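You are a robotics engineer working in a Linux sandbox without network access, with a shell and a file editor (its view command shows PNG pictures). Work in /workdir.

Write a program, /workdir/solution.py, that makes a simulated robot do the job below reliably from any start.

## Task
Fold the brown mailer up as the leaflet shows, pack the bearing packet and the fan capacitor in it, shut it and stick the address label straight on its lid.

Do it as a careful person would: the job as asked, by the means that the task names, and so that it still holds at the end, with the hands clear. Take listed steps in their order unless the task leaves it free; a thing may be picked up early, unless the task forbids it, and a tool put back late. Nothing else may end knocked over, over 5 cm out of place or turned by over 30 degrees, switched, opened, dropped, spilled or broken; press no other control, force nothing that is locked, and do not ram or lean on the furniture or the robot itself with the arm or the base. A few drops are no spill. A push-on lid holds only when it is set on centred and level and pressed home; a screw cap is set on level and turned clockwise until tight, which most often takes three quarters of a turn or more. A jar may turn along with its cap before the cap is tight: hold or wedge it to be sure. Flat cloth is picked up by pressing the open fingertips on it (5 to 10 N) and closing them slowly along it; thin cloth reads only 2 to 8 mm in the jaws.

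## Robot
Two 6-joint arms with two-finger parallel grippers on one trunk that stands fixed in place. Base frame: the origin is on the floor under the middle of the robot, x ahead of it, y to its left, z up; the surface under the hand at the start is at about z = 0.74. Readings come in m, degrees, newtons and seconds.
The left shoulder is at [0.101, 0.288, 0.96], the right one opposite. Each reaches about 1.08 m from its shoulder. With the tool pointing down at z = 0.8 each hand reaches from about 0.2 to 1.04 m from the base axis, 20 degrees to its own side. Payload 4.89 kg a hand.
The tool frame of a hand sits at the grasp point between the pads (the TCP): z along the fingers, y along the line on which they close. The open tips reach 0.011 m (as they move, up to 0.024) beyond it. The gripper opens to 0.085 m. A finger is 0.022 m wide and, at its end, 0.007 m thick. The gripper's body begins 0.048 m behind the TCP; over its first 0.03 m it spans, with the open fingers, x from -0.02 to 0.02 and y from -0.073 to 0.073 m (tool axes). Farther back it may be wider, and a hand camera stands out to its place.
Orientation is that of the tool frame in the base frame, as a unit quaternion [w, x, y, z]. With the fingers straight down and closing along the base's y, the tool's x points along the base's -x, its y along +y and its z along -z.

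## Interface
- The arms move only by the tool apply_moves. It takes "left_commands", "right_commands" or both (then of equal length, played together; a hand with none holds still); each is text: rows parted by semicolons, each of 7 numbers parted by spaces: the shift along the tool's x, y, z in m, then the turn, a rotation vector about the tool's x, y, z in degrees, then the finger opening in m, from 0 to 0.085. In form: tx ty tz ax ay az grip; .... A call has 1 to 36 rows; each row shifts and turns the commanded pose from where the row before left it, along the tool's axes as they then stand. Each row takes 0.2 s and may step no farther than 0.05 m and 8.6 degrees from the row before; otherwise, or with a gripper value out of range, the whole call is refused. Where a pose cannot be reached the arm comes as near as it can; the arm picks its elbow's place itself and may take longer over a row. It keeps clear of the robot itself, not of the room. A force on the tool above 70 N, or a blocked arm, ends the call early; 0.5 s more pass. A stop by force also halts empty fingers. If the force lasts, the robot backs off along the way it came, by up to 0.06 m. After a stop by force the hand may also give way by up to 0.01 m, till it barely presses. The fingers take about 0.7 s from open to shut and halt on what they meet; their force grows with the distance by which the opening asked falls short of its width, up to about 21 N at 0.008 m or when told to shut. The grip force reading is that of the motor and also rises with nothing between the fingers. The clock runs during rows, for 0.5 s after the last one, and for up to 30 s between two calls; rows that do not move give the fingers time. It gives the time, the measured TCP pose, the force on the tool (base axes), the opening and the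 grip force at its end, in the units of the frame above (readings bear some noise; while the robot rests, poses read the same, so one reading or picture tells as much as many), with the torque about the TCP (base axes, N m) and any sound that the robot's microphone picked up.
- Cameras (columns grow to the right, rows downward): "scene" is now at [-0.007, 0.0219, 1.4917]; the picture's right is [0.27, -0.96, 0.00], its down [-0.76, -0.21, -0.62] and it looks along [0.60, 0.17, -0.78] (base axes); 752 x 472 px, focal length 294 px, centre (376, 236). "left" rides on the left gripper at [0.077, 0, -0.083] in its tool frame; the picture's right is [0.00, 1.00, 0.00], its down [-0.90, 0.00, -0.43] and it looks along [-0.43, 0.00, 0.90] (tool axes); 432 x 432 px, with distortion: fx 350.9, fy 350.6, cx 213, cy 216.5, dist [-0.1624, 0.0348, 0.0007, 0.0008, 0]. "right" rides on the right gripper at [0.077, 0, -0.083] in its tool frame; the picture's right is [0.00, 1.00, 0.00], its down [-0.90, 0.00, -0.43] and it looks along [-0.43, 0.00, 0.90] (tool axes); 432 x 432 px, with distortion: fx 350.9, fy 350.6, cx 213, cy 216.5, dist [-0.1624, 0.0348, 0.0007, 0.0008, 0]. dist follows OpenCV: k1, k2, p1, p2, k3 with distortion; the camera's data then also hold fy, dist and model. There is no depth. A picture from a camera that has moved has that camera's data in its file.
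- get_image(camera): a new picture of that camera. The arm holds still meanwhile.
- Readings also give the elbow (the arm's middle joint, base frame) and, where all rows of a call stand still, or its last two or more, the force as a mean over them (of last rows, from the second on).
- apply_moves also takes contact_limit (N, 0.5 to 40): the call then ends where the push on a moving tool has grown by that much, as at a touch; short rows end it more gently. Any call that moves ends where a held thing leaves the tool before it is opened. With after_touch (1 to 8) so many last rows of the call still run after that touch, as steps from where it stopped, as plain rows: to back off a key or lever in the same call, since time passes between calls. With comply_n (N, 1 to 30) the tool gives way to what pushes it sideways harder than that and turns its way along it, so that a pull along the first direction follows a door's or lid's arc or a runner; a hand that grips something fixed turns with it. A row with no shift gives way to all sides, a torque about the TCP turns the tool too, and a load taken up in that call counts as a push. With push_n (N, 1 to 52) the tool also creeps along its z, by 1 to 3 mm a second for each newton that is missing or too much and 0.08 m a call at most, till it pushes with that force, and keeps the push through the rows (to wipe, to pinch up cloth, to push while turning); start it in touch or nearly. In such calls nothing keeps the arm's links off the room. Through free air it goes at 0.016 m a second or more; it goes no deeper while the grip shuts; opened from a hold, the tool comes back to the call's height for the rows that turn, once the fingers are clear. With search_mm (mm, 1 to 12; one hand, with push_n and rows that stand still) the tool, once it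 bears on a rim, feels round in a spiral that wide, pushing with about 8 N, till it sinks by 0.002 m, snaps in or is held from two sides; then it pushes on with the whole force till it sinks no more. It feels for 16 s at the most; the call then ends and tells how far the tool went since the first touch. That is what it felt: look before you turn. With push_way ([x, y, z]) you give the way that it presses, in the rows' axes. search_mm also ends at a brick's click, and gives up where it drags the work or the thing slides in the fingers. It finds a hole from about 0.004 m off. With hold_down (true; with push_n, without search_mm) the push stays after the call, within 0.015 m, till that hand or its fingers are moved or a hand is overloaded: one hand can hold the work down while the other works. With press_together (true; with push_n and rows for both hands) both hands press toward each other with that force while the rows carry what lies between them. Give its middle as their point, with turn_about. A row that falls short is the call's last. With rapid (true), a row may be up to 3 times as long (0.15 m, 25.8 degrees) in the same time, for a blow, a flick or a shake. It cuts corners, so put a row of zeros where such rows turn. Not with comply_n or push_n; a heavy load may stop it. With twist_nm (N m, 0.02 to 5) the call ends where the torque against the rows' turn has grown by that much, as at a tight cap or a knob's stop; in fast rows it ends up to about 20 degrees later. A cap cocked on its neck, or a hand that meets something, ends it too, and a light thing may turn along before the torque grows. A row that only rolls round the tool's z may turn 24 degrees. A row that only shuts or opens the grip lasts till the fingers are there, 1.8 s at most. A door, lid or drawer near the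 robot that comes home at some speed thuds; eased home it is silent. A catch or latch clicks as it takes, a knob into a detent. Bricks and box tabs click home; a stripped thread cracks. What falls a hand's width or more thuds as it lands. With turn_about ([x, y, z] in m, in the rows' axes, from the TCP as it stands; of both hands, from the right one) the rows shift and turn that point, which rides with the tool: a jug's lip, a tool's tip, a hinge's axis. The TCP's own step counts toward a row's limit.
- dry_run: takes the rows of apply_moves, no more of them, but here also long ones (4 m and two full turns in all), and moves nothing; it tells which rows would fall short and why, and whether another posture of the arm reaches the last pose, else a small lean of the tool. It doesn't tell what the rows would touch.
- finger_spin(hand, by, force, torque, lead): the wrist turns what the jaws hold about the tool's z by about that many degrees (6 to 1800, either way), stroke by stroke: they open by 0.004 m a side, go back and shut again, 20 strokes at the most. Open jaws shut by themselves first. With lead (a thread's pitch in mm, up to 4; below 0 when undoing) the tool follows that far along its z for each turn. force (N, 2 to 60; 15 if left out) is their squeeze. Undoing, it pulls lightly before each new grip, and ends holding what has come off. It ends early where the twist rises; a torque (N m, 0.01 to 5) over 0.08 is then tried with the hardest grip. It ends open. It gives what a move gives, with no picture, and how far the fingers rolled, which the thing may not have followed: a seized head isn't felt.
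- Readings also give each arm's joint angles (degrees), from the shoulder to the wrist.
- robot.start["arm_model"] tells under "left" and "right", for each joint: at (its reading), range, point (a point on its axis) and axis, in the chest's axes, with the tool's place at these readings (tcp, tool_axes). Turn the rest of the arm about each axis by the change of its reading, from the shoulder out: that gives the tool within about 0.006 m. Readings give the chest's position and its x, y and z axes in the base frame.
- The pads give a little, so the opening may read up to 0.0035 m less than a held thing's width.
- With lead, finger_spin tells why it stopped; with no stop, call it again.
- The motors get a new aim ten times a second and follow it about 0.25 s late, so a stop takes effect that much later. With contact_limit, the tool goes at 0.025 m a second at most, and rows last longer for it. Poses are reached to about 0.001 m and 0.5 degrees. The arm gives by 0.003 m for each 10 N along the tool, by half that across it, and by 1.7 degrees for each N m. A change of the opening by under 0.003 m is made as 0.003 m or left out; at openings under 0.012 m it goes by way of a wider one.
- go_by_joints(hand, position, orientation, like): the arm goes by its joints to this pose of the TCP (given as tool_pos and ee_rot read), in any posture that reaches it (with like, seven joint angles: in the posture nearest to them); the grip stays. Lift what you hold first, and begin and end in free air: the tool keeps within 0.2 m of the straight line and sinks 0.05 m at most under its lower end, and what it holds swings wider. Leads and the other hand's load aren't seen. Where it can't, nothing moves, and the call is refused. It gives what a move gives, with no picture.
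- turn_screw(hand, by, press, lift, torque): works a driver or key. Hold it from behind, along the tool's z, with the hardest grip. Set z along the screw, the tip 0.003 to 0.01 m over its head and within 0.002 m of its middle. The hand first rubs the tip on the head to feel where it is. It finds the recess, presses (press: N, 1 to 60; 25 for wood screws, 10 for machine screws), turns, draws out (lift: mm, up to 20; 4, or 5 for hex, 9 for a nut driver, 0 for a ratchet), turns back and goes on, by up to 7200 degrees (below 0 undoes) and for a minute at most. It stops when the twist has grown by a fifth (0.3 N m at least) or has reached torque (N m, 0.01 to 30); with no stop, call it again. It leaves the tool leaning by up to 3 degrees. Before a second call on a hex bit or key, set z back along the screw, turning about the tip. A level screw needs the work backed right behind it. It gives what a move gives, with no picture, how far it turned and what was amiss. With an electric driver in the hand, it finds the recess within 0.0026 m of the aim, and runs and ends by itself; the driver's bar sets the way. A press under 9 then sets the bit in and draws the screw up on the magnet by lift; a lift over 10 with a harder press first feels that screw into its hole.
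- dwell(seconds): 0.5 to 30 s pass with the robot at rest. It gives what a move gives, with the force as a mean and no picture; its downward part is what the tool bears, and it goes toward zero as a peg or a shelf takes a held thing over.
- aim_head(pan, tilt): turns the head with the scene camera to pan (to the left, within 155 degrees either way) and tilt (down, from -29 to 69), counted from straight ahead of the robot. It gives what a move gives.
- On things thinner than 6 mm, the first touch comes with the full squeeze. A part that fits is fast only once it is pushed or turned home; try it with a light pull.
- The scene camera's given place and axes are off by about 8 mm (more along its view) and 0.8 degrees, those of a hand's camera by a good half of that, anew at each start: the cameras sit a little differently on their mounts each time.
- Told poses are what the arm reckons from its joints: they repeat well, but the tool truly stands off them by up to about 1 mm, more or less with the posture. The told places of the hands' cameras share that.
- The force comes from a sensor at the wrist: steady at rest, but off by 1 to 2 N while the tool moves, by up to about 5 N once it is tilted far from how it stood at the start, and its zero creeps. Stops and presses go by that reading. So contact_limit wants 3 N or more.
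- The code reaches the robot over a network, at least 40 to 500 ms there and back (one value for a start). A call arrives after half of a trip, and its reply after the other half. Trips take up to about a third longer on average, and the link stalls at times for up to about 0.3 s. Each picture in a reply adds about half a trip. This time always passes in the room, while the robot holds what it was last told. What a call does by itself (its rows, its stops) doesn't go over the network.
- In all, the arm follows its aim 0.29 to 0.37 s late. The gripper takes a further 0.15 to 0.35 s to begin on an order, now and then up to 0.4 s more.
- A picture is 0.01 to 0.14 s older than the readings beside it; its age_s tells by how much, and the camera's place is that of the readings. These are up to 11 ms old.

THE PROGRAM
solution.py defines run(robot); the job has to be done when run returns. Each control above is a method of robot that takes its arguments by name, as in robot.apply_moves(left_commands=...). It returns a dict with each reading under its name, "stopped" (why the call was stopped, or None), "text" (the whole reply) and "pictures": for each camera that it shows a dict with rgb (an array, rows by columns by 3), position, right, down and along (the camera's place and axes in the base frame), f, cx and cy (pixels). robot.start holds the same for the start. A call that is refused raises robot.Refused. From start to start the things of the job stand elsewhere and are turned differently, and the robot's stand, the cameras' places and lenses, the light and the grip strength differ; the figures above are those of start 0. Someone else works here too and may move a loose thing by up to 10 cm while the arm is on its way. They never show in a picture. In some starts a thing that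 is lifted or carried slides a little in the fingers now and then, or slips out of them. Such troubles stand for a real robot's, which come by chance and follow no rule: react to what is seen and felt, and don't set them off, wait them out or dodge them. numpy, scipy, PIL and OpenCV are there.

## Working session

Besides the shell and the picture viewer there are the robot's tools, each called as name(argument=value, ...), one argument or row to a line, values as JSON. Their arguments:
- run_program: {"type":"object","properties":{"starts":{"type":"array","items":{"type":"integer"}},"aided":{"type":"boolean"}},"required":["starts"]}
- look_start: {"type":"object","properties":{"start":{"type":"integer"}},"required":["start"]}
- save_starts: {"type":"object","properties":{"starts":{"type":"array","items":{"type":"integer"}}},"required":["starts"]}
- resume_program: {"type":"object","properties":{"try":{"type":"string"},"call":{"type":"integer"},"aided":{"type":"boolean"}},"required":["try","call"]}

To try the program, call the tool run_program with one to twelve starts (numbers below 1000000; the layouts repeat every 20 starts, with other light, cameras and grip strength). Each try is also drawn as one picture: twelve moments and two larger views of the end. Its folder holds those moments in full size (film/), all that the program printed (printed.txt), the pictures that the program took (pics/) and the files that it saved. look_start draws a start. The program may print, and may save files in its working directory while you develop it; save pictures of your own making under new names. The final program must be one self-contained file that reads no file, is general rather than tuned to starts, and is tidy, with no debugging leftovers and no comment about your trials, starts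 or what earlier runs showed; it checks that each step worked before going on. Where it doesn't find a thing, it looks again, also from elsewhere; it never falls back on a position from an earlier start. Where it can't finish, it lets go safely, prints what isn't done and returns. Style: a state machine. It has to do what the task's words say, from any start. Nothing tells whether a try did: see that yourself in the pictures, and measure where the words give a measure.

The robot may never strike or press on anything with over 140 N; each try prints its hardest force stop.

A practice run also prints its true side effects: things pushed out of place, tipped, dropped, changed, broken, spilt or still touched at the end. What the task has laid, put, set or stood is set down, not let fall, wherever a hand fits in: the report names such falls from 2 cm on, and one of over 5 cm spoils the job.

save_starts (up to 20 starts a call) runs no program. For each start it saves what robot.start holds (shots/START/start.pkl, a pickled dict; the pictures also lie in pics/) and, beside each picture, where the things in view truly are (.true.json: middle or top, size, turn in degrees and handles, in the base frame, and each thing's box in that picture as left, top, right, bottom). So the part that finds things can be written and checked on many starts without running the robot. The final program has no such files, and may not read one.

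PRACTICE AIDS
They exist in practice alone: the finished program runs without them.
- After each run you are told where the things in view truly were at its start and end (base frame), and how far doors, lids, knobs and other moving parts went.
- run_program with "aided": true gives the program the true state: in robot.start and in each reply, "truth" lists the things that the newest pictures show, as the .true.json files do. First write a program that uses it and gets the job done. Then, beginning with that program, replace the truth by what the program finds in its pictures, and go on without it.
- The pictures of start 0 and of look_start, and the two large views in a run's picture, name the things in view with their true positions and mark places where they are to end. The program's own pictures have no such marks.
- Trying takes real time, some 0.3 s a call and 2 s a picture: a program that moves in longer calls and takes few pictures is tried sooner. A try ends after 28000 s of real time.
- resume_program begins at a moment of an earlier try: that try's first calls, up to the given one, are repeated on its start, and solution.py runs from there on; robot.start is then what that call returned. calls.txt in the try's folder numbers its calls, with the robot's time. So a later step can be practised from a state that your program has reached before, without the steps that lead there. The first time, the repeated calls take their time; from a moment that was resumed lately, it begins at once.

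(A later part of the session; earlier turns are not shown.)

```bash
cd /workdir; wc -l dev/src/*.py dev/hook.py; cat dev/mk; sed -n 1,330p dev/src/e_job.py
```

```text
  190 dev/src/a_geometry.py
  230 dev/src/b_vision.py
  176 dev/src/c_arms.py
  161 dev/src/d_plan.py
  863 dev/src/e_job.py
  108 dev/hook.py
 1728 total
#!/bin/bash
# mk [clean|resume-state-file [experiment.py]]: builds solution.py
cd /workdir; cat dev/src/*.py > solution.py
if [ "$1" != clean ]; then cat dev/hook.py >> solution.py; [ -n "$1" ] && echo "_RESUME='$(realpath $1)'" >> solution.py; [ -n "$2" ] && cat $2 >> solution.py; fi
python3 -m pyflakes solution.py 2>/dev/null | head; python3 -c "exec(open('/workdir/solution.py').read())"


# ---------------------------------------------------------------- the job

BASE = Frame()
HAND_CAMERA_ERROR = (4, 4, 5, 0.5, 0.5, 0.5, 0.5)
SCENE_CAMERA_ERROR = (8, 8, 12, 0.8, 0.8, 0.8, 0.5)
PLACE_SPREAD = {"x": 20, "y": 20, "yaw": 10}
GRIP_HEIGHT, CARRY_HEIGHT = 8.0, 110.0
LABEL_HEIGHT, LABEL_PLACE = 70.0, -21.0
EARS = [(name, side) for side in SIDES for name in ("front ear", "back ear")]


def lid_point(slope, out, v=0.0, below=0.0):
    """A point `out` from the lid's hinge and `below` its plane, with the lid at a slope over the opening."""
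    return LID_HINGE + vec(-out * cos(slope) - below * sin(slope), v, out * sin(slope) - below * cos(slope))


class Job:
    """A state machine. Each state is a method that returns the name of the next."""

    MOST_VISITS, MOST_TROUBLES = 12, 5

    def __init__(self, robot):
        self.arms = Arms(robot)
        self.mounts = {camera: np.zeros(7) for camera in ("scene", "left", "right")}
        chest = 1000 * np.array(robot.start["chest position"])
        self.shoulders = {side: chest + 1000 * np.array(robot.start["arm_model"][HAND[side]]["point"][0])
                          for side in SIDES}
        self.state = "survey"
        self.visits, self.troubles = Counter(), Counter()
        self.table = None
        self.site = None
        self.mailer = None
        self.goods = {}
        self.locked = set()
        self.packed = set()
        self.label = None
        self.stationed = False
        self.pressed_home = False
        self.label_grip = None
        self.labelled = False

    def run(self):
        while self.state != "done":
            self.visits[self.state] += 1
            stuck = self.state != "inspect" and self.visits[self.state] > self.MOST_VISITS
            if stuck or self.troubles[self.state] >= self.MOST_TROUBLES:
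                print(f"Gave up at '{self.state}'. Not done: {', '.join(self.left_to_do())}.")
                break
            try:
                self.state = getattr(self, self.state)()
            except Trouble as trouble:
                print(f"{self.state}: {trouble}")
                self.troubles[self.state] += 1
                self.let_go()
                self.state = "inspect" if self.label else "survey"
        self.release_label()
        self.let_go()

    def left_to_do(self):
        parts = {"folding": len(self.locked) == 2, **{f"packing the {name}": name in self.packed for name in GOODS},
                 "shutting": self.is_shut(), "labelling": self.labelled}
        return [part for part, done in parts.items() if not done]

    def let_go(self):
        """Frees both hands and takes them out of the way."""
        for action in (self.loosen, self.stand_aside):
            try:
                action()
            except Trouble as trouble:
                print(f"letting go: {trouble}")

    def loosen(self):
        for side in SIDES:
            self.arms.resume_from_reading(side)
        self.arms.move({side: [Pose(grip=min(self.arms.width(side) + 14, OPEN), rows=4)] for side in SIDES})
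        self.arms.rise(SIDES, 30)

    # ------------------------------------------------------------ looking

    @property
    def frame(self):
        return Frame.of(self.mailer)

    @property
    def depth(self):
        """How far the middle of the mailer's bottom lies behind the table's edge."""
        return self.table.place_of(self.mailer)[0]

    def angle(self, hinge):
        return self.mailer.get(hinge, 0.0)

    def is_shut(self):
        return self.pressed_home and self.angle("tuck") > 65 and self.slope < 12

    def look(self, *cameras):
        return [View(self.arms.call("get_image", camera=camera)["pictures"][camera], self.mounts[camera])
                for camera in cameras]

    def go_over(self, poses, slack=150):
        """Takes hands to poses by a way that leads over everything on the table."""
        ways = {}
        for side, pose in poses.items():
            here = self.arms.point(side)
            height = TABLE + (275 if self.mailer and self.angle("back") > 10 and not self.is_shut() else 170)
            ways[side] = [Pose(vec(*here[:2], max(here[2], height)))] if here[2] < height - 5 else []
            ways[side] += [pose._replace(point=vec(*pose.point[:2], max(pose.point[2], height))), pose._replace(rows=2)]
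        self.arms.travel(ways, slack=slack)

    def stand_aside(self, sides=SIDES):
        self.go_over({side: tip(BASE, (480, side * 520, 290), lean(), OPEN) for side in sides})

    def descend(self, poses):
        """Lowers open hands round something, and stops short if a fingertip comes down on it."""
        for side in poses:
            self.arms.resume_from_reading(side)
        self.arms.move({side: [pose] for side, pose in poses.items()}, step=4, contact_limit=8)

    def view_mailer(self):
        """Pictures of the mailer from the front and from both sides."""
        self.go_over({side: gaze(self.frame, vec(15, 0, 50), 430, -side * 90, 38) for side in SIDES})
        return self.look("scene", "left", "right")

    def find_mailer(self, views):
        """Brings the mailer's place and angles up to date, also if it has been moved."""
        spreads = {**PLACE_SPREAD, **{hinge: 6 for hinge in MAILER.panels if abs(self.angle(hinge)) > 1}}
        if "back" in spreads:
            spreads.update(lid=10, tuck=6)
        if self.is_shut():
            spreads = PLACE_SPREAD
            self.mailer.update(front=90, back=90, lid=90, tuck=90)
        state = fit(MAILER, views, self.mailer, spreads)
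        if agreement(MAILER, views, state) < 0.55:
            guess = search(MAILER, views, self.mailer, grid(140, 140, 10), np.arange(-45, 46, 5), 9)
            state = max(state, fit(MAILER, views, guess, spreads), key=lambda each: agreement(MAILER, views, each))
        if max(agreement(MAILER, [view], state, 2.5) for view in views) < 0.45:
            raise Trouble("the mailer is not to be seen as expected")
        self.mailer = state

    def confirm_mailer(self):
        """A last look from where the hands are, before they go down to the mailer."""
        before = self.frame
        self.find_mailer(self.look("scene", "left", "right"))
        if np.abs(before.place_of(self.mailer)).max() > 12:
            raise Trouble("the mailer has been moved")

    def check_fold(self, angles):
        """Looks whether hinges have come to the expected angles, or only part of the way."""
        views = self.view_mailer()
        spreads = {**PLACE_SPREAD, **dict.fromkeys(angles, 10)}
        states = [fit(MAILER, views, {**self.mailer, **{hinge: self.angle(hinge) + share * (angle - self.angle(hinge))
                                                        for hinge, angle in angles.items()}}, spreads, (14, 10, 6, 4, 3))
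                  for share in (1, 0.75, 0.5, 0)]
        scores = [agreement(MAILER, views, state) for state in states]
        self.mailer = states[np.argmax(scores + vec(0.02, 0, 0, 0))]
        self.find_mailer(views)
        return self.next_step()

    def find_good(self, name):
        """Spots a good on the table; if the head's camera does not show it, the hands' cameras look too."""
        shape = GOODS[name].shape
        state = spot(shape, self.look("scene"), self.table)
        for side, across in itertools.product(SIDES, (150, 450)):
            if state is None:
                self.stand_aside([-side])
                self.go_over({side: gaze(self.table, vec(200, side * across, 0), 520, 0, 15)})
                state = spot(shape, self.look(HAND[side], "scene"), self.table)
        if state is None:
            raise Trouble(f"the {name} is not to be seen")
        self.goods[name] = state

    def find_label(self):
        """Looks for the label where it was last seen, and else on all that stands on the table."""
        if self.label and self.look_for_label(self.label):
            return
        islands = sorted(self.survey_site().islands(), key=lambda state: np.hypot(state["x"], state["y"]))
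        if not any(self.look_for_label(state) for state in islands if np.hypot(state["x"], state["y"]) < 1100):
            raise Trouble("the label is not to be seen")

    def look_for_label(self, near):
        """Tells whether the label lies near a place. Its u points away from its free end, which faces the robot."""
        side = self.nearest_hand(near)
        self.go_over({side: gaze(Frame(near["x"], near["y"]), LABEL_HEIGHT * UP, 330, 0, 25)})
        views = self.look(HAND[side])
        state = search(LABEL, views, {**near, "z": LABEL_HEIGHT}, grid(120, 120, 5), np.arange(0, 180, 6), 4)
        state = fit(LABEL, views, state, PLACE_SPREAD)
        if agreement(LABEL, views, state, 2) < 0.5:
            return False
        self.label = {**state, "yaw": wrap(state["yaw"], 180)}
        return True

    def survey_site(self):
        self.stand_aside()
        views = self.look("scene", "left", "right")
        self.find_mailer(views[:1])
        for name in GOODS.keys() - self.packed:
            state = spot(GOODS[name].shape, views, self.table)
            if state:
                self.goods[name] = fit(GOODS[name].shape, views, state, PLACE_SPREAD, (4, 3, 3))
            else:
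                self.find_good(name)
        return Site(self.table, views, self.mailer, {name: self.goods[name] for name in GOODS.keys() - self.packed})

    # ------------------------------------------------------------ states: finding the way

    def survey(self):
        """Finds the blank, sets the cameras right by it, and finds the table's edge."""
        self.stand_aside()
        if self.visits["survey"] > 1:
            self.arms.call("aim_head", pan=20 * (-1) ** self.visits["survey"], tilt=50)
        views = self.look("scene")
        state = search(MAILER, views, BASE.state(650), grid(300, 450, 25), np.arange(0, 360, 10), 18)
        state = search(MAILER, views, state, grid(24, 24, 6), np.arange(-9, 10, 3), 7)
        middle = Frame(*Frame.of(state).point(BALANCE * ALONG)[:2])
        for outward, distance, yaw, tilt in ((170, 380, 60, 5), (130, 330, 0, 15), (0, 480, -75, 25)):
            self.go_over({side: gaze(middle, vec(-30, side * outward, 0), distance, side * yaw, tilt) for side in SIDES})
            views += self.look("left", "right")
        errors = []
        for camera, mount in self.mounts.items():
            mount[:] = 0
            errors.append((mount, SCENE_CAMERA_ERROR if camera == "scene" else HAND_CAMERA_ERROR))
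        state = fit(MAILER, views, state, PLACE_SPREAD, (30, 20, 12, 8, 5, 4, 3, 3), errors)
        if agreement(MAILER, views, state) < 0.55:
            raise Trouble("the blank is not to be seen")
        edge = search(TABLE_EDGE, views[:1], middle.state(-170), grid(200, 0, 4), np.arange(-20, 21), 8)
        edge = fit(TABLE_EDGE, views, edge, {"x": 20, "yaw": 5})
        if agreement(TABLE_EDGE, views, edge) < 0.3:
            raise Trouble("the table's edge is not to be seen")
        self.mailer = state
        self.table = Frame.of(edge)
        self.find_label()
        return "bring_to_edge"

    def inspect(self):
        try:
            self.find_mailer(self.view_mailer())
        except Trouble:
            self.stand_aside()
            views = self.look("scene")
            self.mailer = search(MAILER, views, self.mailer, grid(300, 400, 16), np.arange(-60, 61, 10), 12)
            self.find_mailer(views)
            self.find_mailer(self.view_mailer())
        return self.next_step()

    def next_step(self):
        """The first step of the job that is not yet done."""
        if len(self.locked) < 2:
            at_edge = abs(self.depth - OVERHANG_DEPTH) < 4 and abs(wrap(self.mailer["yaw"] - self.table.yaw)) < 1.2
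            if self.angle("back") < 10 and not at_edge:
                return "bring_to_edge"
            if not self.locked:
                if self.angle("back") < 79:
                    return "fold_back_wall"
                if self.angle("front") < 79:
                    return "fold_front_wall"
                if min(map(self.angle, EARS)) < 65:
                    return "fold_ears"
            return "fold_side_wall"
        if self.slope > 70 and (self.depth < BOX_DEPTH - 15 or len(self.packed) == len(GOODS) and not self.stationed):
            return "move_box"
        if len(self.packed) < len(GOODS):
            return "pack"
        if not self.is_shut():
            trapped = self.slope < 62 and min(self.angle(("wing", side)) for side in SIDES) > 75
            return "shut_lid" if trapped else "fold_wings"
        if not self.labelled:
            return "lay_label" if self.label_grip else "peel_label"
        return "press_label"

    # ------------------------------------------------------------ states: sliding the blank to the edge

    def bring_to_edge(self):
        """Slides the blank, a stroke at a time, till it juts over the edge with its lid away from it."""
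        site = self.site = self.survey_site()
        u, v, yaw = self.table.place_of(self.mailer)
        pushable = abs(yaw) < 15 and CORNER[1] * abs(sin(yaw)) - 4 < u - OVERHANG_DEPTH < 115
        if pushable and folding_room(site, site.goods, vec(v))[0] > 0 and abs(self.mailer["y"] - 40) < 175:
            goal = np.linspace((u, v, yaw), (OVERHANG_DEPTH - PLAY, v, 0), 12)
            self.slide(PUSH, [self.table.state(*place) for place in goal])
            return "inspect"
        for count in range(len(site.goods), -1, -1):
            for staying in itertools.combinations(site.goods, count):
                strokes = plan_slide(site, self.mailer, staying, self.shoulders)
                if strokes and count < len(site.goods):
                    self.park(min(site.goods.keys() - staying, key=lambda name: site.goods[name]["x"]), site, strokes)
                elif strokes:
                    self.slide(*strokes[0])
                if strokes:
                    return "bring_to_edge"
        raise Trouble("there is no room to turn the blank")

    def slide(self, cage, states):
        """Sets the fingertips into two corners of the blank and leads it through these states."""
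        arms = self.arms
        axes = lean(yaw=0 if abs(cage.easy) < 90 else 180)

        def fingers(state, side, height, gap=0.0, rows=1):
            corner = cage.corners[side]
            return tip(Frame.of(state), corner + gap * np.sign(corner) + height * UP, axes, rows=rows)

        self.go_over({side: fingers(self.mailer, side, 50, 4) for side in SIDES}, slack=6)
        self.confirm_mailer()
        arms.travel({side: [fingers(self.mailer, side, 8, 4, 3)] for side in SIDES})
        free = {side: arms.force(side)[2] for side in SIDES}
        heights = dict.fromkeys(SIDES, 1.0)
        feeling = [side for side in SIDES if self.table.local(arms.point(side))[0] > 0]
        for _ in range(5):
            arms.move({side: [fingers(self.mailer, side, heights[side], 4, 3)] for side in SIDES})
            feeling = [side for side in feeling if arms.force(side)[2] - free[side] < 1]
            if not feeling:
                break
            for side in feeling:
                heights[side] -= 0.7
        arms.move({side: [fingers(state, side, heights[side], rows=2) for state in states] for side in SIDES})
        self.mailer.update(states[-1])
        arms.rise(SIDES, 60)

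    def park(self, name, site, strokes):
        side = self.nearest_hand(site.goods[name])
        place = plan_parking(site, name, strokes, self.shoulders[side])
        self.look_closely(side, name)
        self.pick(side, name)
        self.put_on_table(side, name, Frame.of(self.table.state(*place)))

    def nearest_hand(self, state):
        return LEFT if state["y"] > 0 else RIGHT

    # ------------------------------------------------------------ states: folding the tray
```

```bash
cd /workdir; sed -n 330,863p dev/src/e_job.py | head -c 29000
```

```text
    def hold(self, side, u, v, axes, force=30, start=110):
        """Pins the card to the table with a fingertip."""
        touch = vec(u, v, CARD - 1 + tip_radius(axes, UP))
        self.arms.travel({side: [tip(self.frame, vec(u, v, start), axes), tip(self.frame, touch + 12 * UP, axes)]})
        self.arms.travel({side: [tip(self.frame, touch, axes, rows=4)]})
        self.arms.bear_down(side, force)

    def fold_back_wall(self):
        """Tips the blank over the edge to get a finger under the lid, then overbends the back wall."""
        arms, frame, edge = self.arms, self.frame, -self.depth
        tipping, pressing = lean(-12, 0, 90), lean(10, 10, -110)

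        def seesaw(angle):
            normal = vec(-sin(angle), 0, cos(angle))
            place = vec(edge - 80 * cos(angle), -40, -80 * sin(angle))
            return tip(frame, place + normal * (CARD + tip_radius(tipping, normal)), tipping)

        def behind(angle, out):
            """A point `out` from the bottom along the back wall and the sagging lid, and the normal there."""
            sag = angle + max(out - WALL, 0) / 12
            place = vec(HALF_DEPTH, 0, CARD / 2) + min(out, WALL) * vec(cos(angle), 0, sin(angle))
            return place + max(out - WALL, 0) * vec(cos(sag), 0, sin(sag)), vec(sin(sag), 0, -cos(sag))

        def under_wing(angle):
            place, normal = behind(angle, 135)
            gap = np.interp(angle, (20, 40, 60, 80), (22, 18, 14, 11))
            return tip(frame, place + 108 * ACROSS + gap * normal, lean(0, 65, 90 - angle))

        def on_back(angle, out, v, axes):
            place, normal = behind(angle, out)
            return tip(frame, place + v * ACROSS + normal * (CARD / 2 + tip_radius(axes, normal)), axes)

        scooping = lean(0, 65, 70)
        self.go_over({RIGHT: tip(frame, vec(edge - 80, -40, 60), tipping), LEFT: tip(frame, vec(185, 200, 120), scooping)})
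        arms.travel({RIGHT: [seesaw(-8)], LEFT: [tip(frame, vec(185, 180, 30), scooping)]})
        arms.travel({RIGHT: [seesaw(angle) for angle in range(-6, 21, 2)]})
        arms.travel({LEFT: [tip(frame, vec(185, 108, 30), scooping)]}, step=20)
        arms.travel({RIGHT: [*map(seesaw, range(18, -9, -2)), tip(frame, vec(edge - 80, -40, 100), tipping)]})
        self.hold(RIGHT, 10, -60, lean(-20, -20, 30))
        arms.travel({LEFT: [under_wing(angle) for angle in (*range(20, 91, 5), *range(85, 34, -5))]})
        arms.rise([RIGHT], 90)
        self.hold(RIGHT, -5, -150, lean(0, -30, 90))
        rising = [under_wing(angle) for angle in range(40, 126, 5)]
        sliding = [on_back(125, 125, 70, lean(5, 48, -65)), on_back(125, 100, 35, lean(10, 25, -100)),
                   on_back(125, 70, 10, pressing), on_back(125, 48, 0, pressing)]
        bending = [on_back(angle, 48, 0, pressing) for angle in range(130, 161, 5)]
        arms.travel({LEFT: rising})
        arms.move({LEFT: sliding}, step=15)
        arms.move({LEFT: bending}, step=3)
        arms.wait(8)
        arms.move({LEFT: (rising[5:] + sliding + bending)[::-1]}, step=15)
        arms.travel({LEFT: [Pose(arms.point(LEFT) + frame.axes @ (0, 100, 50))]})
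        arms.rise([RIGHT], 150)
        return self.check_fold({"back": 88, ("wing", LEFT): 8, **{("back ear", side): -16 for side in SIDES}})

    def fold_front_wall(self):
        """Lifts the front wall from below, where it juts over the edge, and overbends it."""
        arms, frame = self.arms, self.frame
        lifting, holding, v = lean(-13), lean(-10, 25), -40

        def on_wall(angle, gap=0.0):
            out, deep = (60.4, np.interp(angle, (0, 30, 90), (21, 17, 13.4))) if angle <= 105 else (47, 0)
            place = vec(-HALF_DEPTH - out * cos(angle) - CARD / 2 * sin(angle) - gap, v,
                        CARD / 2 + out * sin(angle) - CARD / 2 * cos(angle))
            return tip(frame, place, lifting, at=(-PAD_HALF_WIDTH, 0, -deep))

        self.go_over({LEFT: tip(frame, vec(-20, 90, 170), holding), RIGHT: tip(frame, vec(-146, v - 40, 170), lifting)})
        arms.travel({RIGHT: [tip(frame, vec(-146, v, 60), lifting), tip(frame, vec(-140, v, -19), lifting)]})
        self.hold(LEFT, 15, 60, holding, 35)
        arms.travel({RIGHT: [on_wall(0, 2), on_wall(0, -0.5)]}, step=4)
        arms.move({RIGHT: [on_wall(angle) for angle in (5, 10, 20, 40)]}, step=4)
        arms.move({RIGHT: [on_wall(angle) for angle in range(45, 136, 5)]}, step=8)
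        arms.move({RIGHT: [on_wall(155)]}, step=2)
        arms.wait(8)
        arms.move({RIGHT: [*map(on_wall, range(155, 69, -5)), tip(frame, vec(-100, v, 100), lifting)]})
        arms.rise([LEFT], 100)
        return self.check_fold({"front": 88, **{("front ear", side): -18 for side in SIDES}})

    def fold_ears(self):
        """Sweeps the two ears of one side inward, well past their place."""
        arms, frame = self.arms, self.frame
        side = min(EARS, key=lambda ear: self.angle(ear) > 65)[1]
        holding, waiting = lean_out(-side, -12, 12), lean_out(side, 0, 20)
        self.go_over({side: tip(frame, vec(-40, side * 210, 170), waiting),
                      -side: tip(frame, vec(-15, -side * 40, 170), holding)})
        self.hold(-side, 8, -side * 15, holding, start=130)
        for end, wall in ((-1, "front"), (1, "back")):
            self.sweep_ear(side, end, self.angle(wall))
        arms.rise([-side], 130)
        return self.check_fold({("front ear", side): 83, ("back ear", side): 83})

    def sweep_ear(self, side, end, wall):
        arms, frame = self.arms, self.frame
        upward, inward, outward = vec(end * cos(wall), 0, sin(wall)), vec(-end * sin(wall), 0, cos(wall)), side * ACROSS

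        def hand(angle):
            if end < 0:
                return lean_out(side, 0, 20)
            leans = ((10, -12, -20), (45, 45, 30), (30, 0, -30))
            return lean_out(side, *(np.interp(angle, (0, 90, 160), values) for values in leans))

        def on_ear(angle, gap=0.0, height=None):
            height = height or np.interp(angle, (0, 90, 145), (22, 28, 13))
            normal = outward * sin(angle) - inward * cos(angle)
            place = vec(end * HALF_DEPTH, side * EAR_HINGE, CARD / 2) + height * upward
            place += 40 * (outward * cos(angle) + inward * sin(angle))
            return tip(frame, place + normal * (CARD / 2 + gap + tip_radius(hand(angle), normal)), hand(angle))

        approach = [(115, 215, 110), (112, 190, 25)] if end > 0 else [(-105, 130, 110)]
        arms.travel({side: [tip(frame, vec(u, side * v, z), hand(0)) for u, v, z in approach] + [on_ear(-22, 9)]})
        arms.travel({side: [on_ear(angle) for angle in range(-20, 91, 10)]})
        arms.move({side: [on_ear(angle) for angle in (100, 110, 120, 130, 140, 145)]})
        arms.wait(4)
        arms.move({side: [on_ear(angle, height=13) for angle in range(145, 79, -10)] + [on_ear(70, 5, 13)]})
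        arms.travel({side: [Pose(arms.point(side) + frame.axes @ (0, side * 70, 100))]})

    def fold_side_wall(self):
        """Raises a side flap, rolls it over the ears and presses its tabs into the bottom."""
        arms, frame = self.arms, self.frame
        side = RIGHT if LEFT in self.locked else LEFT
        lifting = lean_out(side, 0, 35)
        reaching = lifting @ rotation(10 * ACROSS)
        spot_u, spot_v, holding = (6, 40, (-8, 12, -90)) if self.locked else (2, 30, (-10, 12, -40))
        holding = lean_out(-side, *holding)

        def under_flap(angle, u=-52.0):
            outward, normal = vec(0, side * cos(angle), sin(angle)), vec(0, side * sin(angle), -cos(angle))
            hinge = vec(u, side * HALF_WIDTH, CARD / 2)
            if angle <= 55:
                at = (0, -side * 2 * PAD, -np.interp(angle, (0, 55), (26, 22)))
                return tip(frame, hinge + 130 * outward + CARD / 2 * normal, reaching if angle < 30 else lifting, at=at)
            return tip(frame, hinge + 110 * outward + (CARD / 2 + np.interp(angle, (55, 90), (13, 7))) * normal, lifting)

        def rolling(angle, grip=60.0):
            """The inner finger on the inner wall, which stands at this angle from flat."""
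            axes = lean_out(side, 0, np.interp(angle, (90, 180, 220), (35, 15, 0)))
            top = np.clip((angle - 90) / 2, 0, 90)
            normal = vec(0, side * sin(angle), -cos(angle))
            place = vec(0, side * (HALF_WIDTH - 6.7 * sin(top) + 45 * cos(angle)), 64.6 + 6.7 * cos(top) + 45 * sin(angle))
            place += normal * (CARD / 2 + PAD / 2 * abs(normal @ axes[:, 1]))
            return tip(frame, place, axes, grip, at=(0, -side * (grip + PAD) / 2, 0))

        def astride(grip, z, tilt=0, rows=4):
            """The outer finger's pad on the outer wall."""
            return tip(frame, vec(0, side * 100.2, z), lean_out(side, 0, tilt), grip, (0, side * grip / 2, 0), rows)

        self.go_over({side: tip(frame, vec(-52, side * 250, 140), reaching),
                      -side: tip(frame, vec(-15, -side * 70, 170), holding)})
        self.hold(-side, spot_u, -side * spot_v, holding, start=130)
        arms.travel({side: [tip(frame, vec(-56, side * 252, -20), reaching), under_flap(0)]}, step=20)
        arms.move({side: [*map(under_flap, range(5, 86, 5)), under_flap(85, 0)]}, step=20)
        arms.move({side: [rolling(80, grip) for grip in (12, 24, 36, 48, 60, 60, 60)]})
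        arms.move({side: [rolling(angle) for angle in range(85, 181, 5)]})
        arms.move({side: [astride(60, 50, 14, 2), astride(55, 48, 12)]})
        free = arms.force(side)[2]
        for way in (((50, 43, 8), (44, 38, 4)), ((36, 33), (28, 30)), ((24, 29), (24, 22), (27, 16))):
            arms.move({side: [astride(*pose) for pose in way]})
            if abs(arms.force(side)[2] - free) > 30:
                raise Trouble("the side wall jams")
        for squeeze in (7, 4, 0):
            if not self.has_clicked(side):
                arms.move({side: [astride(*pose) for pose in ((20, 16), (14, 17), (10, 18), (squeeze, 19), (12, 18), (22, 18))]})
        arms.move({side: [Pose(grip=30.0, rows=4)]})
        arms.rise([side], 75)
        if not self.has_clicked(side):
            arms.travel({side: [tip(frame, vec(0, side * 92, BOX_TOP + 12), lean(), rows=6)]})
            arms.touch(side, tip(frame, vec(0, side * 92, BOX_TOP - 10), lean()), 12)
            self.has_clicked(side)
        arms.rise(SIDES, 130)
        return self.check_fold({("outer", side): 90, ("top", side): 83, ("inner", side): 97})

    def has_clicked(self, side):
        """Tells whether both tabs of a side wall have been heard to click home."""
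        if side not in self.locked and self.arms.heard.count("click") >= 2:
            self.locked.add(side)
            self.arms.heard = ""
        return side in self.locked

    # ------------------------------------------------------------ states: packing

    def move_box(self):
        """Carries the open box by its side walls: first back from the edge, and once packed to its station."""
        arms = self.arms
        if len(self.packed) < len(GOODS):
            goal = self.table.state(BOX_DEPTH, self.table.place_of(self.mailer)[1])
        else:
            goal = plan_station(self.site, self.label, self.nearest_hand(self.label))

        def on_wall(state, side, z, grip, rows=1):
            return tip(Frame.of(state), vec(-5, side * 95.3, z), lean(), grip, rows=rows)

        self.go_over({side: on_wall(self.mailer, side, 90, 34) for side in SIDES}, slack=6)
        self.confirm_mailer()
        self.descend({side: on_wall(self.mailer, side, 36, 34) for side in SIDES})
        arms.move({side: [on_wall(self.mailer, side, 36, 9, 5)._replace(grip=0.0)] for side in SIDES})
        if not all(6 < arms.width(side) < 13 for side in SIDES):
            raise Trouble("the side walls are not in the fingers")
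        way = np.linspace(self.table.place_of(self.mailer), self.table.place_of(goal), 10)
        states = [(self.table.state(*place), 39) for place in way] + [(goal, 36)]
        arms.move({side: [on_wall(state, side, z, 9, 2)._replace(grip=0.0) for state, z in states] for side in SIDES})
        arms.move({side: [Pose(grip=34.0, rows=4)] for side in SIDES})
        self.mailer.update(goal)
        self.stationed = len(self.packed) == len(GOODS)
        arms.rise(SIDES, 80)
        return "inspect"

    def pack(self):
        """Looks what lies in the box already, and puts the next good in."""
        if self.visits["pack"] > 1:
            self.look_into_box()
        if len(self.packed) == len(GOODS):
            return "inspect"
        name = next(name for name in GOODS if name not in self.packed)
        self.stand_aside()
        self.find_good(name)
        side = self.nearest_hand(self.goods[name])
        self.look_closely(side, name)
        self.pick(side, name)
        try:
            self.stow(side, name)
        except Trouble:
            if self.holds(side, name):
                self.put_on_table(side, name, self.grip_frame(side, name))
            raise
        return "pack"

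    def look_into_box(self):
        self.stand_aside([RIGHT])
        self.go_over({LEFT: gaze(self.frame, 10 * UP, 330, 0, 5)})
        views = self.look("left")
        self.packed = set()
        for name, good in GOODS.items():
            middle = {**self.frame.state(), "z": CARD}
            state = search(good.shape, views, middle, grid(76, 76, 4), np.arange(0, good.period, 10), 4)
            state = fit(good.shape, views, state, PLACE_SPREAD)
            inside = np.all(np.abs(self.frame.place_of(state)[:2]) < (HALF_DEPTH - 8, HALF_WIDTH - 16))
            if inside and agreement(good.shape, views, state, 2.5) > 0.35:
                self.packed.add(name)
                self.goods[name] = state

    def look_closely(self, side, name):
        """Brings a good's place on the table up to date with a hand's camera."""
        shape, state = GOODS[name].shape, self.goods[name]
        self.go_over({side: gaze(Frame(state["x"], state["y"]), 10 * UP, 300, 0, 5)})
        views = self.look(HAND[side])
        state = search(shape, views, state, grid(28, 28, 4), np.arange(0, GOODS[name].period, 10), 4)
        state = fit(shape, views, state, PLACE_SPREAD)
        if agreement(shape, views, state, 2.5) < 0.4:
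            raise Trouble(f"the {name} is not where it was")
        self.goods[name] = state

    def grip_frame(self, side, name):
        """Axes under a good whose v lies along its length, turned as suits the hand."""
        state = self.goods[name]
        return Frame(state["x"], state["y"], wrap(state["yaw"] + 90 + side * 20, GOODS[name].period) - side * 20)

    @staticmethod
    def gripping(name, frame, place, spare=None, rows=1):
        """The pose of a hand round a good that stands at a place, opened by `spare` more than its length."""
        good = GOODS[name]
        pose = tip(frame, place + GRIP_HEIGHT * UP, lean(good.lean), good.length, rows=rows)
        return pose._replace(grip=None if spare is None else good.length + spare)

    def pick(self, side, name):
        """Grips a good across its length and lifts it a little."""
        arms, shape = self.arms, GOODS[name].shape

        def over(z, spare, rows=1):
            return self.gripping(name, self.grip_frame(side, name), z * UP, spare, rows)

        self.go_over({side: over(55, 24)}, slack=6)
        views = self.look(HAND[side])
        state = fit(shape, views, self.goods[name], PLACE_SPREAD, (20, 12, 8, 5))
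        if agreement(shape, views, state, 3) < 0.3:
            raise Trouble(f"the {name} is not where it was")
        self.goods[name] = state
        arms.travel({side: [over(26, 24, 2)]})
        self.descend({side: over(0, 24)})
        arms.move({side: [over(0, 8, 2), over(0, -9, 5)]})
        self.carry(side, name, [over(15, None, 3)])

    def holds(self, side, name):
        return abs(self.arms.width(side) - GOODS[name].length) < 5

    def carry(self, side, name, way):
        """Takes a good along a way, and checks at each bend that it is still in the fingers."""
        for pose in way:
            if self.holds(side, name):
                self.arms.travel({side: [pose]}, step=25)
        if not self.holds(side, name):
            raise Trouble(f"the {name} is not in the fingers")

    def carry_over(self, side, name, frame, place):
        """Carries a good to above a place, over the box's walls and round its upright lid."""
        goal = self.gripping(name, frame, vec(*place[:2], CARRY_HEIGHT), rows=2)
        start, end = (self.frame.local(point) for point in (self.arms.point(side), goal.point))
        bends = [start[:2]]
        if self.locked:
            outer, order = (start, 1) if abs(start[1]) + start[0] > abs(end[1]) + end[0] else (end, -1)
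            flank = np.copysign(max(abs(outer[1]), 270), outer[1])
            round_lid = [(outer[0], flank), (-30, flank)] if outer[0] > -30 else []
            bends += (round_lid + [(-30, 0)])[::order]
        way = [Pose(self.frame.point((*bend, end[2])), goal.axes if index else None) for index, bend in enumerate(bends)]
        self.carry(side, name, way + [goal])

    def set_down(self, side, name, frame, place):
        """Lowers a good onto a place and lets it go once it touches."""
        arms = self.arms
        self.carry(side, name, [self.gripping(name, frame, place + 28 * UP, rows=5)])
        touched = arms.touch(side, self.gripping(name, frame, place - 4 * UP))
        if touched and arms.point(side)[2] > self.gripping(name, frame, place).point[2] + 12:
            raise Trouble(f"the {name} came down on something")
        arms.move({side: [Pose(grip=GOODS[name].length + 9.0, rows=4)]})
        self.goods[name] = frame.state(*place[:2], 90)
        arms.rise([side], 110)

    def put_on_table(self, side, name, frame):
        self.carry_over(side, name, frame, np.zeros(3))
        self.set_down(side, name, frame, np.zeros(3))

    def stow(self, side, name):
        berth = vec(*GOODS[name].berth, CARD)
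        self.carry_over(side, name, self.frame, berth)
        self.confirm_mailer()
        self.carry(side, name, [self.gripping(name, self.frame, vec(*berth[:2], BOX_TOP + 10))])
        self.set_down(side, name, self.frame, berth)

    # ------------------------------------------------------------ states: shutting

    @property
    def slope(self):
        """The angle between the lid and the box's opening."""
        return 180 - self.angle("back") - self.angle("lid")

    def fold_wings(self):
        """Pinches both wings, folds them in and lowers the lid till the side walls trap them."""
        arms, start = self.arms, self.slope

        def on_wing(side, slope, angle, grip, out=80, rows=1):
            place = lid_point(slope, out, side * (WING_HINGE + 30 * cos(angle)), 30 * sin(angle))
            return tip(self.frame, place, lean_out(side, slope - 90, 0, angle - 90), max(grip, CARD), rows=rows)._replace(grip=grip)

        wings = {side: self.angle(("wing", side)) + 3 for side in SIDES}
        self.go_over({side: on_wing(side, start, wings[side], 30, 150) for side in SIDES}, slack=6)
        arms.travel({side: [on_wing(side, start, wings[side], 30)] for side in SIDES}, step=15)
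        arms.move({side: [on_wing(side, start, wings[side], 0, rows=6)] for side in SIDES})
        if not all(1.5 < arms.width(side) < 5 for side in SIDES):
            raise Trouble("the wings are not in the fingers")
        arms.move({side: [on_wing(side, max(start, 75), angle, 0) for angle in np.linspace(wings[side], 95, 19)]
                   for side in SIDES})
        arms.move({side: [on_wing(side, slope, 95 if slope > 45 else 91, 0) for slope in np.linspace(max(start, 75), 33, 13)]
                   for side in SIDES})
        arms.wait(6)
        arms.move({side: [on_wing(side, 33, 91, 14, out, 4) for out in (80, 135, 160)] for side in SIDES})
        arms.travel({side: [tip(self.frame, vec(-80, side * 170, 200), lean_out(side, -25, 15))] for side in SIDES})
        return self.check_fold({"lid": 37, ("wing", LEFT): 87, ("wing", RIGHT): 87})

    def shut_lid(self):
        """Bends the tuck flap, guides it in behind the front wall and presses the lid home."""
        if self.slope > 28:
            self.bend_tuck(LEFT)
            self.guide_tuck(RIGHT)
        else:
            self.go_over({RIGHT: self.on_lid(RIGHT, 40)})
        self.press_lid(RIGHT)
        return self.check_fold({"lid": 180 - self.angle("back"), "tuck": 90})

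    def on_lid(self, side, slope, gap=0.0):
        axes, normal = lean_out(side, 25, 15, -90), vec(sin(slope), 0, cos(slope))
        return tip(self.frame, lid_point(slope, 80, side * 40, -CARD / 2 - gap - tip_radius(axes, normal)), axes)

    def bend_tuck(self, side):
        """Pushes the tuck flap's edge toward the lid's hinge, with the other hand behind the box."""
        arms, frame = self.arms, self.frame
        backing = lean_out(-side, 25, 45)
        behind = vec(HALF_DEPTH + CARD / 2 + tip_radius(backing, ALONG), 0, 56)
        start, bent = self.slope, self.angle("tuck")

        def on_edge(slope, bend, gap=0.0):
            edge = lid_point(slope, LID + TUCK * cos(bend), below=TUCK * sin(bend))
            tilt = np.interp(bend, (0, 6, 22, 48, 75, 108), (0, 0, 8, 22, 36, 50))
            return tip(frame, edge, lean(slope + 7 - tilt), 40, at=(-PAD_HALF_WIDTH - gap, 0, -16))

        self.go_over({side: tip(frame, vec(-110, side * 60, 260), lean(10), 40),
                      -side: tip(frame, vec(60, -side * 170, 200), lean_out(-side, 10, 30))})
        arms.travel({side: [on_edge(start, bent, 40), on_edge(start, bent, 10)._replace(rows=3)],
                     -side: [tip(frame, vec(110, -side * 100, 130), backing), tip(frame, behind + 15 * ALONG, backing),
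                             tip(frame, behind, backing, rows=4)]})
        free = arms.force(side)
        chord = frame.axes @ vec(-cos(start), 0, sin(start))
        for gap in np.arange(7.5, -12, -1.5):
            arms.move({side: [on_edge(start, bent, gap)]})
            if (arms.force(side) - free) @ chord > (5 if bent < 20 else 2):
                break
        else:
            raise Trouble("the tuck flap's edge is not to be felt")
        path = ((48, 3), (42, 4), (37, 6), (39, 22), (41, 35), (42, 48), (42, 60), (42, 75), (41, 90), (40, 100), (39, 108))
        arms.move({side: [on_edge(slope, bend, gap * max(0, 1 - bend / 90) - 0.5) for slope, bend in path if bend > bent]},
                  step=5)
        arms.wait(3)

    def guide_tuck(self, side):
        """Lowers the lid while the other hand's finger, on the front wall, serves as a shoehorn."""
        arms, frame = self.arms, self.frame

        def shoehorn(tilt, u=-55.0, z=61.0, rows=1):
            return tip(frame, vec(u, 0, z), lean(tilt), 40, at=(-PAD_HALF_WIDTH, 0, 0), rows=rows)

        arms.move({-side: [shoehorn(-2, z=70, rows=4), shoehorn(-2, rows=4)]})
        arms.travel({side: [tip(frame, vec(110, side * 40, 130), lean_out(side, 25, 35, -20)),
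                            self.on_lid(side, 50, 25), self.on_lid(side, 45)]})
        for slope, tilt in ((35, -4), (28, -8), (20, -12), (12, -12)):
            arms.move({side: [self.on_lid(side, slope)], -side: [shoehorn(tilt)]}, step=4)
            if np.linalg.norm(arms.force(side)) > 25:
                raise Trouble("the tuck flap jams")
        arms.move({-side: [shoehorn(-12, -68, 72, 4), tip(frame, vec(-110, -side * 60, 140), lean(-10), 40)]})

    def press_lid(self, side):
        """Presses the lid down till it stops, and feels whether that is level with the walls."""
        arms = self.arms
        arms.move({side: [self.on_lid(side, slope) for slope in (12, 6, 2)]}, step=3)
        arms.touch(side, self.on_lid(side, -8), 6)
        self.pressed_home = arms.point(side)[2] < self.on_lid(side, 2).point[2]
        arms.wait(5)
        arms.move({side: [self.on_lid(side, 8), self.on_lid(side, 30)]}, step=5)

    # ------------------------------------------------------------ states: labelling

    @staticmethod
    def pinching(side, turn):
        """The axes of a hand with one finger above the label's end and one below, turned in the label's plane."""
        return rotation(vec(sin(30), 0, cos(30)) * turn) @ lean_out(side, -60, 0, -90)

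    def peel_label(self):
        """Peels the label off its feeder by its free end, from straight ahead if the arm has room for that."""
        self.find_label()
        arms, frame, side = self.arms, Frame.of(self.label), self.nearest_hand(self.label)

        def at(u, z, grip, rows=1):
            return tip(frame, vec(u, 0, z), self.pinching(side, turn), grip, rows=rows)

        for turn in side * vec(0, 15, 28, -28):
            if arms.can_follow(side, [at(-100, 200, 34), at(-100, 120, 34), at(-70, 70, 34), at(-29, 75, 34)]):
                break
        self.go_over({side: at(-90, 130, 34)}, slack=6)
        if agreement(LABEL, self.look(HAND[side]), self.label, 4) < 0.3:
            raise Trouble("the label has been moved")
        arms.travel({side: [at(-62, 75, 34, 3), at(-29, 75, 34, 8)]})
        arms.move({side: [at(-29, 75, grip, 2) for grip in (28, 22, 16, 10, 0, 0, 0)]})
        self.label_grip = side, turn
        arms.kept_shut.add(side)
        arms.move({side: [at(-29, 84, 0, 5), at(-35, 112, 0, 10), at(-60, 160, 0, 8)]})
        return "lay_label"

    def look_at_held_label(self, side, turn):
        """Holds the label over the lid. Tells the hand's turn that sets it straight, and its shift in the fingers."""
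        for yaw, tilt in ((90, 12), (120, 30), (90, 45)):
            frame, pinch = self.frame, vec(-15, LABEL_PLACE, 130)
            self.go_over({side: tip(frame, pinch, self.pinching(side, turn)),
                          -side: gaze(frame, vec(15, LABEL_PLACE, 110), 280, side * yaw, tilt)})
            views = self.look(HAND[-side])
            hanging = {**frame.state(*pinch[:2]), "z": pinch[2], "pitch": LABEL_DROOP}
            state = search(HELD_LABEL, views, hanging, grid(20, 20, 4), (0,), 4)
            state = fit(HELD_LABEL, views, state, {"x": 10, "y": 10, "pitch": 5, "label": 10}, (20, 12, 8, 5, 4, 3))
            if agreement(HELD_LABEL, views, state, 2.5) > 0.45:
                self.find_mailer(views)
                u, v, _ = frame.place_of(state) - pinch * (1, 1, 0)
                return turn - state["label"], rotation(-UP * state["label"]) @ vec(u / cos(LABEL_DROOP), v, 0)
        self.release_label()
        raise Trouble("the label is not in the fingers")

    def release_label(self):
        self.label_grip = None
        self.arms.kept_shut.clear()

    def lay_label(self):
        """Sets the label's far end on the lid, pins it with the other hand and draws the fingers off it."""
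        side = self.label_grip[0]
        turn, shift = self.look_at_held_label(*self.label_grip)
        arms, frame = self.arms, self.frame
        pressing, free = lean_out(-side, 15, 15, -90), LABEL_FREE - 1 + shift[0]

        def at(z, grip=0.0, back=0.0, rows=3):
            z += 0.1 * abs(turn)
            u = 45 - np.sqrt(free ** 2 - min(z - BOX_TOP, 0.75 * free) ** 2) - back
            return tip(frame, vec(u, LABEL_PLACE - shift[1], z), self.pinching(side, turn), grip, rows=rows)

        def on_lid(z):
            return tip(frame, vec(25, LABEL_PLACE, z + tip_radius(pressing, UP)), pressing)

        arms.travel({side: [at(z) for z in (130, 120, 110, 100, 90, 80, 75)]})
        arms.travel({-side: [tip(frame, vec(50, LABEL_PLACE - side * 30, 170), pressing), on_lid(BOX_TOP + 8)]})
        arms.touch(-side, on_lid(BOX_TOP - 8))
        self.release_label()
        self.labelled = True
        arms.move({side: [at(78, 8, 0, 4), at(78, 8, 12, 4), at(78, 8, 30, 6), at(100, 8, 70, 6)]})
        arms.rise([-side], 30)
        self.stand_aside([side])
        return "press_label"

    def find_stuck_label(self):
        """The label's place on the lid."""
        views = self.view_mailer()
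        self.find_mailer(views)
        state = {**self.frame.state(0, LABEL_PLACE), "z": BOX_TOP - 1}
        state = search(STUCK_LABEL, views[1:], state, grid(40, 40, 4), np.arange(-30, 31, 5), 4)
        state = fit(STUCK_LABEL, views[1:], state, PLACE_SPREAD)
        if agreement(STUCK_LABEL, views[1:], state, 2.5) < 0.5:
            self.labelled = False
            raise Trouble("the label is not on the lid")
        return state

    def press_label(self):
        """Dabs the label on all over, and checks how it lies."""
        arms, frame = self.arms, Frame.of(self.find_stuck_label())

        def over(u, z, grip, rows=1):
            return tip(frame, vec(u, 0, BOX_TOP + z), lean(), grip, rows=rows)

        self.stand_aside([RIGHT])
        self.go_over({LEFT: over(36, 25, 10)})
        for grip, u in itertools.product((10, 42), (36, 18, 0, -18, -36)):
            arms.travel({LEFT: [over(u, 6, grip, 4)]})
            arms.touch(LEFT, over(u, -9, grip))
            arms.rise([LEFT], 10)
 
```

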